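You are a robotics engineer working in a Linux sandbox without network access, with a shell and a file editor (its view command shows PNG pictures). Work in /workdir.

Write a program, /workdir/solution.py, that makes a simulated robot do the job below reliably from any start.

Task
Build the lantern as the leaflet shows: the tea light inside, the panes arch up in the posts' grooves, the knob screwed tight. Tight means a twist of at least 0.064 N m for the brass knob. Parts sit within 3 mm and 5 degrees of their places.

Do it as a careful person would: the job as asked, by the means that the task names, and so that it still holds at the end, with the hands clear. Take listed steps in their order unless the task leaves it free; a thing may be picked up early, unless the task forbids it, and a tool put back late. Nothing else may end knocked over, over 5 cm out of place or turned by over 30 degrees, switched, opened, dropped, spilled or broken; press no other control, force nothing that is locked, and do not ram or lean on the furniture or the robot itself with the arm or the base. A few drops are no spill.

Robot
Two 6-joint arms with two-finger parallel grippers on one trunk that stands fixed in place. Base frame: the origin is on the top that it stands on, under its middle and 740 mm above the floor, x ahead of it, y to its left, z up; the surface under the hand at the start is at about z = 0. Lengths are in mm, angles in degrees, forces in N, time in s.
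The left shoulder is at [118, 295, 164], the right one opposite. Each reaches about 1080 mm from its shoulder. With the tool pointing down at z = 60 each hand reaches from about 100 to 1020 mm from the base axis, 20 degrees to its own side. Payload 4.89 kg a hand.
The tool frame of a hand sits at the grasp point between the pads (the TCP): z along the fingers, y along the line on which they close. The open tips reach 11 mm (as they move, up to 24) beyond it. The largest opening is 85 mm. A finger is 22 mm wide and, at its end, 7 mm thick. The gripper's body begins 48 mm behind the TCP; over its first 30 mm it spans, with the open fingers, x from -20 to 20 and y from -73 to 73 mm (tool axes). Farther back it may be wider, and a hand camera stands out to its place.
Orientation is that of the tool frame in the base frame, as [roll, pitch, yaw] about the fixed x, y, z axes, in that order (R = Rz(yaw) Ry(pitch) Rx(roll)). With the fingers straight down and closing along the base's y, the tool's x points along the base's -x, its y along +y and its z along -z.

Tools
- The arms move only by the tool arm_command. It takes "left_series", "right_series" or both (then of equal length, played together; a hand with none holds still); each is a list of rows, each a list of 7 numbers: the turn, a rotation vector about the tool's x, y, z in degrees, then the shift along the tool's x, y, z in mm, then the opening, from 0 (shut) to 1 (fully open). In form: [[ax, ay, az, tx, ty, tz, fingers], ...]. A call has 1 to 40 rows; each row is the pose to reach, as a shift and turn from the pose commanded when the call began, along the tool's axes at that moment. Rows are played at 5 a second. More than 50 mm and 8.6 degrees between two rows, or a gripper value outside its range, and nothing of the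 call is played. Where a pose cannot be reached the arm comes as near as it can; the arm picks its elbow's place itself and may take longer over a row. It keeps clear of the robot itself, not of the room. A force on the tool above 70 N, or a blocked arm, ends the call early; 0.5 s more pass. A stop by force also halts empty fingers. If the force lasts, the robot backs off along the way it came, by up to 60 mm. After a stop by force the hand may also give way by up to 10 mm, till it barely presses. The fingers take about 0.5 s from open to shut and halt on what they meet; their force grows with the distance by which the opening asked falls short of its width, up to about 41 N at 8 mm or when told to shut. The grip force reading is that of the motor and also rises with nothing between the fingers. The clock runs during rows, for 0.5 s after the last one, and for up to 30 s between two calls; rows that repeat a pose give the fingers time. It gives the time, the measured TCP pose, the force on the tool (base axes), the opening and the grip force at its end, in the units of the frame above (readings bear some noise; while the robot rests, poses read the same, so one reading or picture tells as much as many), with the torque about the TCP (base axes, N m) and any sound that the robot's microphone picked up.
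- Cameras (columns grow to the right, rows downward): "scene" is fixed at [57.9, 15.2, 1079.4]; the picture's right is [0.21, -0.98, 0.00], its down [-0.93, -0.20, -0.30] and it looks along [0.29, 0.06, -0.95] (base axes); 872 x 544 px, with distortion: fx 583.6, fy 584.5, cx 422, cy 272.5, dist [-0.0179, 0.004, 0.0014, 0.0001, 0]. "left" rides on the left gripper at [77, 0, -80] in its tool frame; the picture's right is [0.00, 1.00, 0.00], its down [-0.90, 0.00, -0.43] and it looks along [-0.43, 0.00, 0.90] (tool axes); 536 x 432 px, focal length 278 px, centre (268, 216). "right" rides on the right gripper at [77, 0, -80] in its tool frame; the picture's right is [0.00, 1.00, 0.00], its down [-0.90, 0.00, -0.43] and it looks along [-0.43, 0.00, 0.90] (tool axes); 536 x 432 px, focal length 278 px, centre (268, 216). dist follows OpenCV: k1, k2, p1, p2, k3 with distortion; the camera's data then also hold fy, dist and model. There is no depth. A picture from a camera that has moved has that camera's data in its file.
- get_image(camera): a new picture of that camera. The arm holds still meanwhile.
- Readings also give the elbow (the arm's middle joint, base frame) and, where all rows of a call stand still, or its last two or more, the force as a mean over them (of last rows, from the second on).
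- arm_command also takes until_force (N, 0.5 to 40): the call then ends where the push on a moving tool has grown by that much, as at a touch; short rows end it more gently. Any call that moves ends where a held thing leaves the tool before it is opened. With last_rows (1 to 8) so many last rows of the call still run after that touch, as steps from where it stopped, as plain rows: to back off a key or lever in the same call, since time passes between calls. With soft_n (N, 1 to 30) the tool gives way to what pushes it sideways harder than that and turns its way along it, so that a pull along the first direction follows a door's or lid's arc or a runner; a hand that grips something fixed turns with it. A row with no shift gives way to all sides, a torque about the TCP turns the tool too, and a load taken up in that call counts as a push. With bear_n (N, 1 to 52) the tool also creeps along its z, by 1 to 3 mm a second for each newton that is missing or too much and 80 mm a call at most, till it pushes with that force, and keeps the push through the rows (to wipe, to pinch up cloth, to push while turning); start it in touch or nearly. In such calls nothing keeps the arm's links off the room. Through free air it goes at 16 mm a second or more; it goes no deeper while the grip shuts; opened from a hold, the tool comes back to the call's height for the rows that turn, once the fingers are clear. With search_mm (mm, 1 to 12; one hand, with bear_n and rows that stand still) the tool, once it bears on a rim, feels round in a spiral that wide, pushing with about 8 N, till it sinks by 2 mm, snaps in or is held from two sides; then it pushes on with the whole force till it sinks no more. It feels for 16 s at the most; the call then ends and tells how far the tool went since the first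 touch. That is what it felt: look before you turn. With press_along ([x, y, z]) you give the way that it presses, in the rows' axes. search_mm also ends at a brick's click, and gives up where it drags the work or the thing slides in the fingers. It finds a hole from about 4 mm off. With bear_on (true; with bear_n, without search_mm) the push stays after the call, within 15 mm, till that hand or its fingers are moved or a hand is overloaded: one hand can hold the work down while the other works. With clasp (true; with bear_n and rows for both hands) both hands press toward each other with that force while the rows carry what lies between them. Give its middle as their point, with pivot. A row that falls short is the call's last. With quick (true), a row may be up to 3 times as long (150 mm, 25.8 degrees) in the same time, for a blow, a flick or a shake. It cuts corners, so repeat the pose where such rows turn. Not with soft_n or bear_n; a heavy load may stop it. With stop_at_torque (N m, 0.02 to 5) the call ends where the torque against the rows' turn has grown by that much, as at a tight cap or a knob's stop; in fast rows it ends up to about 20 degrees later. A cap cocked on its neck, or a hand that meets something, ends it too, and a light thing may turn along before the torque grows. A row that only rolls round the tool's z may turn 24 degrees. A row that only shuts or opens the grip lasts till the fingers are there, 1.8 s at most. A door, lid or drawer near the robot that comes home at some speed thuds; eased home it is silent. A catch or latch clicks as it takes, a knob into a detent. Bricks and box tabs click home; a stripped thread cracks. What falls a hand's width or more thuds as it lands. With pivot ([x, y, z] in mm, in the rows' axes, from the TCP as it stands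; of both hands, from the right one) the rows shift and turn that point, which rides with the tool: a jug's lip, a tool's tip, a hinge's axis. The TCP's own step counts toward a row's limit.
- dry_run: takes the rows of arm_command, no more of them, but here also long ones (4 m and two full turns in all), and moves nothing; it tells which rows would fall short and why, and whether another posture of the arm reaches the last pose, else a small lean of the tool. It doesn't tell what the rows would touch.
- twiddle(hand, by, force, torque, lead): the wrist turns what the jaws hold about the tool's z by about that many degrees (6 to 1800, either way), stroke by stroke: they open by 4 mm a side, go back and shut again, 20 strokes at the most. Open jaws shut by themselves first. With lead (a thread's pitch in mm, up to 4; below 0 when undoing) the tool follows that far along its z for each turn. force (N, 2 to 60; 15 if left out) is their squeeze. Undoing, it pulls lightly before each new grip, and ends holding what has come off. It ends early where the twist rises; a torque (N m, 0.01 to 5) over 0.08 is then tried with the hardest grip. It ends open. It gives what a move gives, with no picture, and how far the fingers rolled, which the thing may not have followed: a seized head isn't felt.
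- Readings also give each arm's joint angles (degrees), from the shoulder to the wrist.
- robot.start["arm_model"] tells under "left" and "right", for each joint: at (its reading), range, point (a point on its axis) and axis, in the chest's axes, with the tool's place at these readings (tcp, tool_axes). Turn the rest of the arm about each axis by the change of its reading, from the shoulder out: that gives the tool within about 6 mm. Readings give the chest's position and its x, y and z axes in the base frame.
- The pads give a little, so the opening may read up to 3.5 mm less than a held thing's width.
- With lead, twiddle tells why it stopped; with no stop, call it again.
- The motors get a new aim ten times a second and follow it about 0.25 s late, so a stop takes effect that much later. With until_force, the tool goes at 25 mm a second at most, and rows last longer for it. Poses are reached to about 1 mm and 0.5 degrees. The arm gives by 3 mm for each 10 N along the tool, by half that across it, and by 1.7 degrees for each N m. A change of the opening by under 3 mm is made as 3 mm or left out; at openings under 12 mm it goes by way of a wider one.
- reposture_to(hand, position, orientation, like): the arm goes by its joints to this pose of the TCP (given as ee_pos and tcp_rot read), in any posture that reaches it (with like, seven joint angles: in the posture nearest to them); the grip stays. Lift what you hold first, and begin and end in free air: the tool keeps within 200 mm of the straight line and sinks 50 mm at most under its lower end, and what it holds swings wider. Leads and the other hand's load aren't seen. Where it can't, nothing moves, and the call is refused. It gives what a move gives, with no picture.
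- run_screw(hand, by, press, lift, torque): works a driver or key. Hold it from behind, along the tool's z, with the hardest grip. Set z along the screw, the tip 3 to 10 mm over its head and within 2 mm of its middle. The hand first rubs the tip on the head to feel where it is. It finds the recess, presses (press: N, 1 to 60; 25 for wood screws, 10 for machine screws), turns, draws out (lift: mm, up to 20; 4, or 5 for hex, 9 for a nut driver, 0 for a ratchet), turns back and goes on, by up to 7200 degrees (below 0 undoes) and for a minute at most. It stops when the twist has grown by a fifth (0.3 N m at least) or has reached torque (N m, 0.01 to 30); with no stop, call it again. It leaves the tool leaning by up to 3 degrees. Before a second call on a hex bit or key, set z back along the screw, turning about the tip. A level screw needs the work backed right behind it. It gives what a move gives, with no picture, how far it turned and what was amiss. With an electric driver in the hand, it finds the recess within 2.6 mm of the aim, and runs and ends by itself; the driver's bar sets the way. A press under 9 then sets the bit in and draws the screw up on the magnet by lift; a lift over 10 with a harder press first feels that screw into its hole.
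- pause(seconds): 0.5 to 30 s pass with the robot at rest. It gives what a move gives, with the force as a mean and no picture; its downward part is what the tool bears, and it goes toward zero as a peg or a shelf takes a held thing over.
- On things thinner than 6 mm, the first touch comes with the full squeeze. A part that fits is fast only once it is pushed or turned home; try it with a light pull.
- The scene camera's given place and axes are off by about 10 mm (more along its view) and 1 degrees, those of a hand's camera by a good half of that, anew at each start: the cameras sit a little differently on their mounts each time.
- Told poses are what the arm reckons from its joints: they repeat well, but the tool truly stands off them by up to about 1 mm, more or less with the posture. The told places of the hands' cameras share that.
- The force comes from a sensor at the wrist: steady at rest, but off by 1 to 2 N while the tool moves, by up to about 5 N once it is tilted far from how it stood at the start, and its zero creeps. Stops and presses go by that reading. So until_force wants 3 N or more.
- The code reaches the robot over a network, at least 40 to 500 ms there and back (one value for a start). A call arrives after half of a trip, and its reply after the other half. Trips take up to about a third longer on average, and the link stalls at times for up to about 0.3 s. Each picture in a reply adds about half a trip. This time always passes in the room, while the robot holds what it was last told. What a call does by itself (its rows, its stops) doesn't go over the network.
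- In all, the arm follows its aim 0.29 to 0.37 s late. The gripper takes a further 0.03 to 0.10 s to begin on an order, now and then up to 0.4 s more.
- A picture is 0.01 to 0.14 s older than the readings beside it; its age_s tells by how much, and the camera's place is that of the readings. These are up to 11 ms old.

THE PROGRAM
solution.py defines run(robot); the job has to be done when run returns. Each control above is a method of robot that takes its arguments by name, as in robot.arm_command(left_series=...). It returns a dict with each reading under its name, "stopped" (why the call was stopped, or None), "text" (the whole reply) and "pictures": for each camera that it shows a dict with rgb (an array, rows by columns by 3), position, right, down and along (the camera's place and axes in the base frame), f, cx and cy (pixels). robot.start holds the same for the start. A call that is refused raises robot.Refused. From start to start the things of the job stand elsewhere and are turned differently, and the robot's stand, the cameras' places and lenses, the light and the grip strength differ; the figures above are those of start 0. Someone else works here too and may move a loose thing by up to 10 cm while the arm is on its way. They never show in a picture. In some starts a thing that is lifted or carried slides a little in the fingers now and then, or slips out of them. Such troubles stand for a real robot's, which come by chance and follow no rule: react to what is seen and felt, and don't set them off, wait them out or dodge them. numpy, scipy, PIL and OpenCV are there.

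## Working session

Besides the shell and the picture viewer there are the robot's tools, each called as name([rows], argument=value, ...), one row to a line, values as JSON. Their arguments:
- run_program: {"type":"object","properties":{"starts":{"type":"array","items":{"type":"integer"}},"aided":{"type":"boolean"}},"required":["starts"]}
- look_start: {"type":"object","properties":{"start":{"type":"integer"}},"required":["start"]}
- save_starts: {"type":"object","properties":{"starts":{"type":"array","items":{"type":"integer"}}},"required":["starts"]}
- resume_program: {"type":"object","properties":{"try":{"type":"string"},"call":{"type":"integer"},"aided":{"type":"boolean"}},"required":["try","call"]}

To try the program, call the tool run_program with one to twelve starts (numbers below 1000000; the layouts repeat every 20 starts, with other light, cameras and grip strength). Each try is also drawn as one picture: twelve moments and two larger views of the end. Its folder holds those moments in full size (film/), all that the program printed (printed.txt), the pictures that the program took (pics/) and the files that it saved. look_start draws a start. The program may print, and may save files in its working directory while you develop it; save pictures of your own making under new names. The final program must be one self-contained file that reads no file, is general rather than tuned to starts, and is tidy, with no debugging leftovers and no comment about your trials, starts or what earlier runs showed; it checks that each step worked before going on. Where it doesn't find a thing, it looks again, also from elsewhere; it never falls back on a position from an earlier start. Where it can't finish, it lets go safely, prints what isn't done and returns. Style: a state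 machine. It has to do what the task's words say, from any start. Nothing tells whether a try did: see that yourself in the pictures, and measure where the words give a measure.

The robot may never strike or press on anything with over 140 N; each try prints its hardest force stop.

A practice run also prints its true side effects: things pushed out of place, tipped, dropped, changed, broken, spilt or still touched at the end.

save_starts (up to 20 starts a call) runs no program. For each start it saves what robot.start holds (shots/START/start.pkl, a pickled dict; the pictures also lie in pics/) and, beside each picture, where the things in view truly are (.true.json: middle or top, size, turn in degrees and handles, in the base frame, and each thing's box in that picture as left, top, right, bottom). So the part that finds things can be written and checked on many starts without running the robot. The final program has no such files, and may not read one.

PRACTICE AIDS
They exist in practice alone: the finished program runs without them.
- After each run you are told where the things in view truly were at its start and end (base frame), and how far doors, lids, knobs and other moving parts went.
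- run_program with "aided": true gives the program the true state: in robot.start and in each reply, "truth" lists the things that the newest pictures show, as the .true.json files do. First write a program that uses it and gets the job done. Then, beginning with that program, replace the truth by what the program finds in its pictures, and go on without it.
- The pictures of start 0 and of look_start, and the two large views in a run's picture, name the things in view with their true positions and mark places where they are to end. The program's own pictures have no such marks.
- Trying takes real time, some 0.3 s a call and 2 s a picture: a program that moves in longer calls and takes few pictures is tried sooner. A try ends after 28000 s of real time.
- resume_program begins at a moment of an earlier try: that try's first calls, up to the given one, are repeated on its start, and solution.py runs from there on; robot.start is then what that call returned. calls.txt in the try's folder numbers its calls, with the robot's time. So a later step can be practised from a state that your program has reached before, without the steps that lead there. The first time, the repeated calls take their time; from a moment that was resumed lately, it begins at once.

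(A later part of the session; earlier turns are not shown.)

```bash
cd /workdir; sed -n 330,660p src/g_build.py; cat t29.py; cat t30.py; cat dev.py
```

```text
            T, sure = refine(self.views, part, thing.pose, known, world.foot)
        if sure < SURE:
            raise Trouble(f"the {part.name} is not where it was")
        thing.pose = T if part.turns else pose(T[:3, 3], swing(thing.pose[:3, 2], T[:3, 2]) @ thing.pose[:3, :3])

    def close_on(self, hand, T, pinch):
        """Go in to the tool pose T and shut the fingers on the part."""
        name = self.thing.part.name
        goal = T @ shift(0, 0, -4 * pinch.flush)
        if hand.move(goal @ shift(0, 0, 5 - gap(hand.aim, goal)[0]), goal, step=4, until_force=6):
            raise Trouble(f"the fingers met something on the way to the {name}")
        if pinch.flush:
            hand.move(T @ shift(0, 0, 6), step=0.6, until_force=3)
            hand.move(hand.aim @ shift(0, 0, tip_reach(pinch.opening) - tip_reach(pinch.width) + 0.5))
        for opening in (pinch.width - 10, 0)[not pinch.flush:]:
            hand.set_fingers(opening)
            if not hand.holds(pinch.width):
                raise Trouble(f"the fingers missed the {name}")

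    def grasp(self):
        thing, hand = self.thing, self.hand
        self.look_again()
        T = thing.pose @ self.grip.pose
        self.missed.append(T)
        self.close_on(hand, T, self.grip.pinch)
        self.missed.pop()
        self.hold = self.taken = inv(self.grip.pose)
        thing.pose, self.refusals = None, 0
        hand.move(raised(hand.aim, 25), step=5)
        return self.carry

    def is_holding(self):
        return self.hold is not None and self.hand.holds(self.grip.pinch.width)

    def check_hold(self, views):
        """See how the part sits in the fingers; it may have slid and turned between the pads."""
        part, tool, known = self.thing.part, views[0].tool, self.world.known()
        if not self.is_holding():
            raise Trouble(f"the {part.name} has left the fingers")
        depth, gain = (1.0, 0.08) if len(views) > 1 else (0.25, 0.15)
        turning = 0 if part is KNOB else 12
        bodies = [Loose(tool @ self.taken, sigma, tool @ shift(0, 0, 12), part.shape)
                  for sigma in ((1, 0.3, depth, 0.1, 0.7, 0.1), (8, 0.3, 8, 0.1, 0.7 + 0.6 * turning, 0.1))]
        scan(views, bodies[1], grid((8, 1), (0, 0), (12, 1), (0, 0), (turning, 1), (0, 0)), known)
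        for body in bodies:
            fit(views, [body], known, reaches=(3, 2, 2))
        still, slid = bodies
        self.hold = inv(tool) @ still.pose
        if slid.support > max(still.support + gain, 0.65):
            self.hold = self.taken = inv(tool) @ slid.pose

    def relabel(self, S):
        """Count the held part as turned by S, in which it is alike."""
        self.hold, self.taken = self.hold @ S, self.taken @ S

    # ---- carrying

    def carry(self):
        hand, part = self.hand, self.thing.part
        for yaw in self.seats(hand, self.hold):
            seat = self.world.foot @ self.step.seat @ spin(Z, yaw)
            over = raised(seat, part.entry + 25) @ inv(self.hold)
            if self.pilot.go(hand, over, [seat @ inv(self.hold)], apply(self.hold, part.points)):
                self.relabel(spin(Z, -yaw))
                return self.insert
        if self.grip.slant > 60 or part in (POST, PANE):
            for end in self.ends():
                if any(partners(part, self.hold @ end, self.grip.pinch)):
                    self.relabel(end)
                    return self.hand_over
        return self.put_down

    def put_down(self):
        hand, thing, part, pinch = self.hand, self.thing, self.thing.part, self.grip.pinch
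        rests = itertools.chain.from_iterable(itertools.islice(self.rests(hand, self.hold, pinch, standing), 16)
                                              for standing in (True, False)[part is PANE:])
        for T in rests:
            if self.pilot.go(hand, raised(T, 25) @ inv(self.hold), [T @ inv(self.hold)], apply(self.hold, part.points)):
                break
        else:
            raise Trouble(f"no place to put the {part.name} down")
        self.check_hold([hand.look()])
        if not hand.move(raised(T, 6) @ inv(self.hold), step=3, until_force=4):
            hand.move(raised(T, -8) @ inv(self.hold), step=1, until_force=3)
        thing.stand, thing.fallen = None, part in (POST, PANE)
        self.let_go(pinch.opening)
        return self.find

    def let_go(self, opening):
        hand = self.hand
        self.thing.pose, self.hold = hand.tool @ self.hold, None
        hand.set_fingers(opening)
        hand.move(hand.aim @ shift(0, 0, -55), step=10)

    def meetings(self):
        """Poses of the held part in free air in which the other hand can take it by any of several grips, the best first."""
        giver, taker, part = self.hand, self.rig.other(self.hand), self.thing.part
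        takes, options = list(itertools.islice(partners(part, self.hold, self.grip.pinch), 0, None, 1 if part.turns else 3)), []
        for x, tilt, yaw, roll in itertools.product((380, 320), (45, 65, 90), (0, 30, -30), range(0, 360, 30)):
            axes = turn(Z, yaw) @ turn(X, -giver.outward * tilt) @ DOWN @ turn(Z, roll)
            T = pose((x, 0, 310) - axes @ apply(self.hold, part.middle), axes)
            reach = (T @ self.hold @ takes[0].pose)[:3, 2]
            if reach[1] * giver.outward > 0.3 and reach[2] < 0.5:
                options.append((max(tilt, np.degrees(np.arccos(-reach[2]))) + 0.3 * abs(yaw) + 0.02 * gap(T, giver.aim)[1], T))
        for _, T in sorted(options, key=lambda option: option[0]):
            if self.pilot.room_at(giver, T, self.grip.pinch.opening) > 20:
                possible = [grip for grip in takes if self.pilot.room_at(taker, T @ self.hold @ grip.pose, OPEN) > 20]
                if possible:
                    yield T @ self.hold, possible

    def hand_over(self):
        """Pass the part to the other hand, which takes it the right way for seating."""
        giver, taker, thing, part = self.hand, self.rig.other(self.hand), self.thing, self.thing.part
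        for T, takes in itertools.islice(self.meetings(), 0, 12, 2):
            thing.pose = None
            self.take_over(giver)
            if not self.pilot.go(giver, T @ inv(self.hold), load=apply(self.hold, part.points)):
                continue
            thing.pose, taker.opening = T, takes[0].pinch.opening
            grip = next((g for g in takes if self.pilot.go(taker, T @ g.pose @ self.stand_off(g), [T @ g.pose])), None)
            thing.pose = None
            if grip:
                break
        else:
            return self.put_down
        views = [giver.look(), taker.look()]
        self.check_hold(views)
        T = giver.tool @ self.hold
        self.close_on(taker, T @ grip.pose, grip.pinch)
        spare, self.hand, self.grip = self.grip.pinch.opening, taker, grip
        self.hold = self.taken = inv(grip.pose)
        if part is POST:
            self.relabel(inv(T) @ grooves_forward(views[1:], T))
        giver.set_fingers(spare)
        giver.move(giver.aim @ shift(0, 0, -60), step=10)
        thing.pose = T
        self.take_over(taker)
        thing.pose = None
        return self.carry

    # ---- seating

    def watch(self):
        """Set the other hand's camera on the held part and its seat, from the side."""
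        hand, other, part = self.hand, self.rig.other(self.hand), self.thing.part
        tool, foot = hand.tool, self.world.foot
        points = apply(tool @ self.hold, part.points[::12])
        own_sight = unit(points.mean(0) - apply(tool, hand.mount[:3, 3]))
        gripper = [(finger_solids(hand.width) + HAND_SOLIDS, tool)]

        def dislike(sight, T):
            slant = 200 * (1 - abs(sight @ tool[:3, 1])) if part is PANE else 120 * (sight @ own_sight) ** 2
            return (slant + 100 * hidden(gripper, apply(T, other.mount[:3, 3]), points, 0).mean()
                    + 200 * max(0, sight[1] * other.outward + 0.3) + 5 * max(0, 190 - np.linalg.norm((T - foot)[:2, 3])))

        other.opening = OPEN
        self.watched = self.pilot.face(other, points - 15 * Z, self.world.things, dislike, distance=300)

    def look_at_seat(self):
        return [self.hand.look()] + ([self.rig.other(self.hand).look()] if self.watched else [])

    def seat_in(self, views):
        """Where the step's seat is, by pictures of the foot and of the parts that carry it; later views are trued to the first."""
        world, step = self.world, self.step
        load = [] if self.hold is None else [(self.thing.part.shape.solids, views[0].tool @ self.hold)]
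        things = [carrier.thing for carrier in step.carriers]
        covered = step.part in (ROOF, KNOB)
        if covered:
            base = Loose(things[0].pose, (1, 1, 0.7, 0.2, 0.2, 1), shape=things[0].part.shape)
        else:
            base = Loose(world.foot, (1, 1, 0.7, 0.1, 0.1, 0.2), shape=FOOT)
        wobbles = [Loose(np.eye(4), (1, 1, 1, 0.15, 0.15, 0.15)) for _ in views[1:]]
        fit(views, [base], (world.known(*things) if covered else world.known()[1:]) + load,
            (3, 2, 2) if things else (4, 3, 2, 2), [[]] + [[wobble] for wobble in wobbles])
        for view, wobble in zip(views[1:], wobbles):
            view.camera = view.camera @ wobble.pose
        foot = base.pose @ inv(base.guess) @ world.foot
        if covered or not things:
            return foot @ step.seat
        bodies = [Loose(foot @ carrier.seat, (0.7, 0.7, 0.4, 0.4, 0.4, 0.8), shape=carrier.part.shape)
                  for carrier in step.carriers]
        fit(views, bodies, world.known(*things) + load, reaches=(4, 3, 2, 2))
        top = square(16, things[0].part.hull[0].high[2])
        planned, seen = (np.vstack([apply(T, top) for T in poses])
                         for poses in zip(*[(body.guess, body.pose) for body in bodies]))
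        return level_match(planned, seen) @ foot @ step.seat

    def align(self):
        """Look at the held part and at its seat, which is returned."""
        views = self.look_at_seat()
        seat = self.seat_in(views)
        self.check_hold(views)
        return seat

    def insert(self):
        hand, part = self.hand, self.thing.part
        self.watch()
        hand.move(raised(self.align(), part.entry + 7) @ inv(self.hold), step=8)
        for k, offsets in enumerate(probe_offsets(part)):
            seat = self.align()
            for offset in offsets:
                aim = pose((seat @ inv(self.hold))[:3, :3] @ (*offset, 0)) @ seat
                way = corner_first_way(aim, part.entry, (-1) ** k) if part is PANE else straight_way(aim, part.entry)
                hand.move(raised(way[0], 2) @ inv(self.hold), step=4)
                hand.play([T @ inv(self.hold) for T in way], until_force=4)
                above = (hand.tool @ self.hold - seat)[2, 3]
                print("insert", part.name, np.array(offset), "above", round(above, 2), hand.force)
                if above < (8 if part is KNOB else min(4.5, part.entry - 3.5)):
                    return self.screw if part is KNOB else self.release
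                hand.move(raised(hand.aim, part.entry + 7 - above), step=5)
        self.refusals += 1
        raise Trouble(f"the {part.name} does not go in")

    def release(self):
        self.let_go(self.grip.pinch.width + 12)
        return self.verify

    def over_knob(self, place, yaw):
        """The tool's pose for turning the knob, with the tips just above the roof."""
        height = (self.world.foot @ self.step.seat)[2, 3] + 3.7 + tip_reach(KNOB.pinches[0].width)
        return pose((*place[:2], height), turn(Z, yaw) @ DOWN)

    def resume_screwing(self):
        """Set the fingers round a knob that is on its thread already."""
        hand, pinch = self.hand, KNOB.pinches[0]
        hand.opening = pinch.opening
        for yaw in (0, 90, -90):
            T = self.over_knob(self.thing.pose[:3, 3], yaw)
            if self.pilot.go(hand, raised(T, 45), [T]):
                self.close_on(hand, T, pinch)
                self.hold = inv(T) @ self.thing.pose
                return self.screw
        raise Trouble("no way to take hold of the knob")

    def screw(self):
        """Run the knob down in short spells, each from a fresh grip, till it holds the twist."""
        hand, thing = self.hand, self.thing
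        thing.pose, thing.fallen, self.hold = hand.tool @ self.hold, True, None
        spot = self.over_knob(thing.pose[:3, 3], heading(hand.tool @ pose(axes=DOWN)))
        self.take_over(hand)
        for _ in range(10):
            stopped = self.rig.call("twiddle", hand=hand.side, by=450, torque=TWIST / 2, lead=PITCH)["stopped"] or ""
            if "shut on nothing" in stopped:
                break
            hand.aim = hand.tool
            hand.set_fingers(KNOB.pinches[0].width + 10, rows=2)
            hand.move(spot, step=5)
            if stopped and self.tighten():
                hand.move(hand.aim @ shift(0, 0, -55), step=10)
                return self.verify
        raise Trouble("the knob does not get tight")

    def tighten(self):
        """Give the knob a slow last turn, and tell whether the twist has risen to what is asked."""
        hand, pinch = self.hand, KNOB.pinches[0]
        hand.set_fingers(0)
        rows = hand.rows([hand.aim @ spin(Z, a) for a in range(1, 41)])
        stopped = self.rig.call("arm_command", **rows, stop_at_torque=TWIST)["stopped"] or ""
        tight = "torque grew" in stopped and hand.holds(pinch.width)
        hand.aim = hand.tool
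        hand.set_fingers(pinch.width + 10)
        return tight

    def verify(self):
        thing, part = self.thing, self.thing.part
        thing.pose, thing.stand, thing.fallen = None, None, True
        views = self.look_at_seat()
        seat = self.seat_in(views)
        body = Loose(seat, (1.5, 1.5, 2, 1, 1, 1.5), shape=part.shape)
        fit(views, [body], self.world.known(), reaches=(4, 3, 2, 2))
        thing.pose = grooves_forward(views[:1], body.pose) if part is POST else body.pose
        distance, angle = misfit(part, seat, body.pose)
        print("seated", part.name, body.x, round(body.support, 2), body.seen, round(distance, 1), round(angle, 1))
        if body.support < 0.6 or distance > 3 or angle > 4 or gap(seat, thing.pose)[1] > 45:
            raise Trouble(f"the {part.name} is not seen in its place")
        return self.accept

    def accept(self):
        self.thing.pose, self.step.thing = self.world.foot @ self.step.seat, self.thing
        return self.choose

    # ---- trouble, and the end

    def recover(self):
        hand, thing = self.hand, self.thing
        if thing is None:
            return self.survey
        hand.aim = hand.tool
        if self.is_holding():
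            other = self.rig.other(hand)
            other.aim = other.tool
            if gap(other.tool, hand.tool)[0] < 150:
                other.set_fingers(OPEN)
                other.move(other.aim @ shift(0, 0, -60), step=10)
            thing.pose = None
            hand.move(raised(hand.aim, np.clip(300 - hand.aim[2, 3], 0, 25)), step=5)
            self.take_over(hand)
            return self.carry if self.refusals < 3 else self.put_down
        if self.hold is not None:
            middle = apply(hand.tool @ self.hold, thing.part.middle)
            thing.pose, thing.fallen, self.hold = pose((*middle[:2], BOARD_TOP)), True, None
        for hand in self.rig.hands:
            hand.aim = hand.tool
            hand.set_fingers(max(hand.width, 20 if self.grip is None else self.grip.pinch.opening))
            if self.world.room(apply(hand.tool, hand_points(round(hand.opening)))) < 20:
                hand.move(hand.aim @ shift(0, 0, -40), step=10)
        return self.find

    def give_up(self):
        with contextlib.suppress(*self.mishaps):
            if self.is_holding():
                self.put_down()
        return self.finish

    def finish(self):
        for hand in self.rig.hands if self.pilot else ():
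            with contextlib.suppress(*self.mishaps):
                self.pilot.park(hand)
        left = [step.part.name for step in self.steps if step.thing is None]
        print("not done: " + ", ".join(left) if left else "the lantern is built")


def run(robot):
    Builder(robot).run()
# planning of regrasps with a robot that only has kinematics
from dev import *
def fake(b):
    for h in b.rig.hands:
        def play(poses,h=h,**o):
            q=h.joints
            for T in poses:
                q2=h.chain.solve(T,q); assert q2 is not None; q=q2
            h.aim=poses[-1]; T=inv(h.bias)@h.aim; r=b.rig.read
            r[h.side+'_ee_pos']=T[:3,3]; r[h.side+'_tcp_rot']=Rotation.from_matrix(T[:3,:3]).as_euler('xyz',degrees=True)
            j=np.array(r[h.side+'_joint angles']); j[h.chain.used]=q; r[h.side+'_joint angles']=j
            r[h.side+'_grip_width']=h.opening if h.opening>1 else b.w
            return False
        h.play=play; h.look=lambda:None
        h.chain.limits=h.chain.limits.astype(float); h.chain.limits[4]=15,165
    b.look_again=lambda:None; b.check_hold=lambda v:None
    co=b.close_on
    def close_on(hand,T,pinch):
        b.w=pinch.width; hand.move(T); hand.set_fingers(0)
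    b.close_on=close_on; b.refusals=0
    return b
grooves_forward=lambda v,T:T
import dev; dev.grooves_forward=grooves_forward
def story(b):
    st=b.approach; out=[]; t=time.time()
    for k in range(14):
        try: nx=st()
        except Trouble as e: out.append('TROUBLE '+str(e)); break
        n=nx.__name__
        if n=='grasp': out.append('%s%s/%.0f'%(b.hand.side[0],b.grip.kind,180-lean(b.thing.pose@b.grip.pose)))
        if n=='hand_over': out.append('pass')
        if n=='insert': out.append('OK'); break
        if n=='find':
            T=b.thing.pose; part=b.thing.part; out.append('down%.0f'%lean(T))
            if lean(T)>10:
                R=swing(T[:3,2],T[:3,2]*(1,1,0))@T[:3,:3]
                if not part.rolls:
                    ax=R[:,1] if part is PANE or abs(R[2,1])>abs(R[2,0]) else R[:,0]; R=swing(ax,Z*np.sign(ax[2]))@R
                b.thing.pose=resting(part,R[None],apply(T,part.middle),b.world.foot)
            nx=b.approach
        st=nx
    return ' '.join(out)+' t%.0f'%(time.time()-t)
ATT={'knob':[turn(Y,90),turn(Y,139)],'tea light':[turn(Y,90)],'candle holder':[turn(Y,90),turn(Y,180)],'post':[turn(Y,90)],'pane':[turn(X,90)],'frame':[turn(X,180)],'roof':[turn(X,130)]}
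if __name__=='__main__':
  rng=np.random.default_rng(int(sys.argv[1])); names=sys.argv[3:]
  for k in range(int(sys.argv[2])):
    run=rng.choice(['019_start9','019_start10','019_start12','018_start6','018_start4','018_start1']); d=states(run)
    for name in names:
      call=next(c for c,(nm,_,n) in sorted(d['saved'].items()) if nm=='approach' and builder(d,c).thing.part.name==name)
      for A in ATT[name]:
        b=fake(builder(d,call)); th=b.thing; th.stand=None; th.fallen=True; part=th.part
        while 1:
            p=apply(b.world.foot,(rng.uniform(-200,130),rng.uniform(-300,300),0))*(1,1,0)
            T=resting(part,(turn(Z,rng.uniform(0,360))@A)[None],p,b.world.foot)
            if p[0]>130 and gaps(apply(T,part.points),b.world.known(th),b.world.foot).min()>-0.1 and oddness(part,T,b.world.known(th),b.world.foot)<0.3 and apply(T,part.points)[:,2].min()<10: break
        th.pose=T
        print(run[4:],name,'lean %.0f'%lean(T),'at',p[:2].round(),'rel',apply(inv(b.world.foot),p)[:2].round(),'yaw %.0f'%np.degrees(np.arctan2(T[1,2],T[0,2])),story(b),flush=True)
from t29 import *
d=states('019_start12'); call=next(c for c,(nm,_,n) in sorted(d['saved'].items()) if nm=='approach' and builder(d,c).thing.part.name=='knob')
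b=fake(builder(d,call)); th=b.thing; th.fallen=True
for A,p in ((turn(Y,90),(300,230,0)),(turn(Y,139),(300,230,0))):
  th.pose=resting(KNOB,A[None],np.array(p,float),b.world.foot); h=b.rig.hands[0]
  for g in grips(KNOB):
    T=th.pose@g.pose
    if lean(T)>115 and abs(T[2,1])<.14:
        print(g.kind,'lean %.0f'%(180-lean(T)),[round(b.world.room(apply(th.pose@x.pose,hand_points(round(x.pinch.width))),th),1) for x in g.drawn_back()],[round(b.room_for(h,th.pose,x),1) for x in g.drawn_back()])
import glob,pickle,json,sys,time
for f in sorted(glob.glob('/workdir/src/[a-y]_*.py')): exec(compile(open(f).read(),f,'exec'))
np.set_printoptions(precision=2,suppress=True,linewidth=170)
def draw(view,bodies,camera=None,k=2,crop=None,others=(),gamma=0.7,res=True):
    camera=view.camera if camera is None else camera
    im=(255*(view.rgb[:,:,::-1]/255.)**gamma).astype(np.uint8)
    im=cv2.resize(im,None,fx=k,fy=k,interpolation=cv2.INTER_CUBIC)
    al=[]
    for b in bodies:
        rest=list(others)+[(o.shape.solids,o.pose) for o in bodies if o is not b]
        p,uv,n=visible_edges(view,camera,b,rest)
        if not len(p): continue
        off,st=edge_offsets(view,uv,n,2)
        al.append(uv)
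        for q,o,s in zip(uv,off,st):
            c=(0,255,0) if (s>1.5 and abs(o)<0.8) else (0,0,255)
            cv2.circle(im,tuple(np.round(((q+.5)*k-.5)*16).astype(int)),16,c,-1,cv2.LINE_AA,4)
    if crop and al:
        al=np.vstack(al)*k; c=(al.min(0)+al.max(0))/2; w=max((al.max(0)-al.min(0)).max()/2*1.25,30)
        im=cv2.getRectSubPix(im,(int(2*w),int(2*w)),tuple(map(float,c))); im=cv2.resize(im,(crop,crop),interpolation=cv2.INTER_AREA if 2*w>crop else cv2.INTER_CUBIC)
    return im
def sheet(ims,cols,name):
    h=max(i.shape[0] for i in ims); w=max(i.shape[1] for i in ims)
    out=np.zeros((h*((len(ims)+cols-1)//cols),w*cols,3),np.uint8)
    for n,i in enumerate(ims): out[n//cols*h:n//cols*h+i.shape[0],n%cols*w:n%cols*w+i.shape[1]]=i
    cv2.imwrite('/workdir/v/'+name+'.png',out)
def load(path):
    d=pickle.load(open(path,'rb')); st=d['start']; nom={}
    for h in('left','right'):
        T=pose(st[h+'_ee_pos'],Rotation.from_euler('xyz',st[h+'_tcp_rot'],degrees=True).as_matrix())
        nom[h]=inv(T)@View(st['pictures'][h]).camera
    views=[]
    for s in d['shots']:
        v=View(s['pic'],[(finger_solids(w)+HAND_SOLIDS[:1],T) for w,T in zip(s['widths'],s['tools'])])
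        v.tag,v.side,v.truth=s['tag'],s['side'],s['truth']
        if v.side!='scene':
            v.tool=s['tools'][v.side=='right']; v.camera=v.tool@nom[v.side]
        views.append(v)
    return views,st,nom
def tr(st,n): return [t for t in st['truth'] if n in t['name']]
def calib(views,st,nom,verbose=True):
    c=tr(st,'foot')[0]['centre']; out={}
    for h in nom:
        vs=[v for v in views if v.side==h and v.tag=='cal']
        F=Loose(upright((c[0],c[1],29)),(5,5,1,0,0,2),shape=FOOT)
        mount=Loose(np.eye(4),(6,6,9,.6,.6,.5))
        wob=[Loose(np.eye(4),(.3,.3,.3,.05,.05,.05)) for v in vs]
        fit(vs,[F],cameras=[[mount,w] for w in wob],reaches=(16,12,8,5,3,2,2))
        if verbose: print(h,F.x,round(F.support,2),mount.x,mount.spread)
        for v in views:
            if v.side==h: v.camera=v.camera@mount.pose
        out[h]=F.pose
    return out
def shots_of(run):
    d=pickle.load(open(f'/workdir/runs/{run}/state.pkl','rb')); out=[]
    for n,s in enumerate(d['shots']):
        v = View(dict(rgb=s['rgb'], right=s['camera'][:3, 0], down=s['camera'][:3, 1], along=s['camera'][:3, 2], position=s['camera'][:3, 3], f=s['focal'][0], fy=s['focal'][1], cx=s['centre'][0] + .5, cy=s['centre'][1] + .5),
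             [(finger_solids(w) + ([] if np.allclose(T, s['tool']) else HAND_SOLIDS), T) for w, T in zip(s['widths'], s['tools'])])
        v.tool, v.n, v.truth, v.side, v.widths = s['tool'], n, s['truth'], s['side'], s['widths']; out.append(v)
    return out
PARTS = dict((p.name, p) for p in (HOLDER, LIGHT, POST, PANE, FRAME, ROOF, KNOB))
class Dummy:
    class Refused(Exception): pass
    def dry_run(self,**a): return dict(text='ok',stopped=None)
def states(run):
    d=pickle.load(open(f'/workdir/runs/{run}/state.pkl','rb')); return d
def builder(d,call):
    import io
    name,blob,n=d['saved'][call]
    def view_of(n):
        s=d['shots'][n]
        v = View(dict(rgb=s['rgb'], right=s['camera'][:3, 0], down=s['camera'][:3, 1], along=s['camera'][:3, 2], position=s['camera'][:3, 3], f=s['focal'][0], fy=s['focal'][1], cx=s['centre'][0] + .5, cy=s['centre'][1] + .5),
             [(finger_solids(w) + ([] if np.allclose(T, s['tool']) else HAND_SOLIDS), T) for w, T in zip(s['widths'], s['tools'])])
        v.tool, v.n, v.truth, v.side = s['tool'], n, s['truth'], s['side']; return v
    class Get(pickle.Unpickler):
        def persistent_load(self, p):
            return {'part': lambda: PARTS[p[1]], 'robot': lambda: Dummy() if p[1] else Dummy.Refused, 'class': lambda: globals()[p[1]], 'view': lambda: view_of(p[1]) if p[1] >= 0 else None}[p[0]]()
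    b = Builder.__new__(Builder); b.__dict__.update(Get(io.BytesIO(blob)).load()); b.name=name; b.nshots=n; b.view_of=view_of
    return b
```

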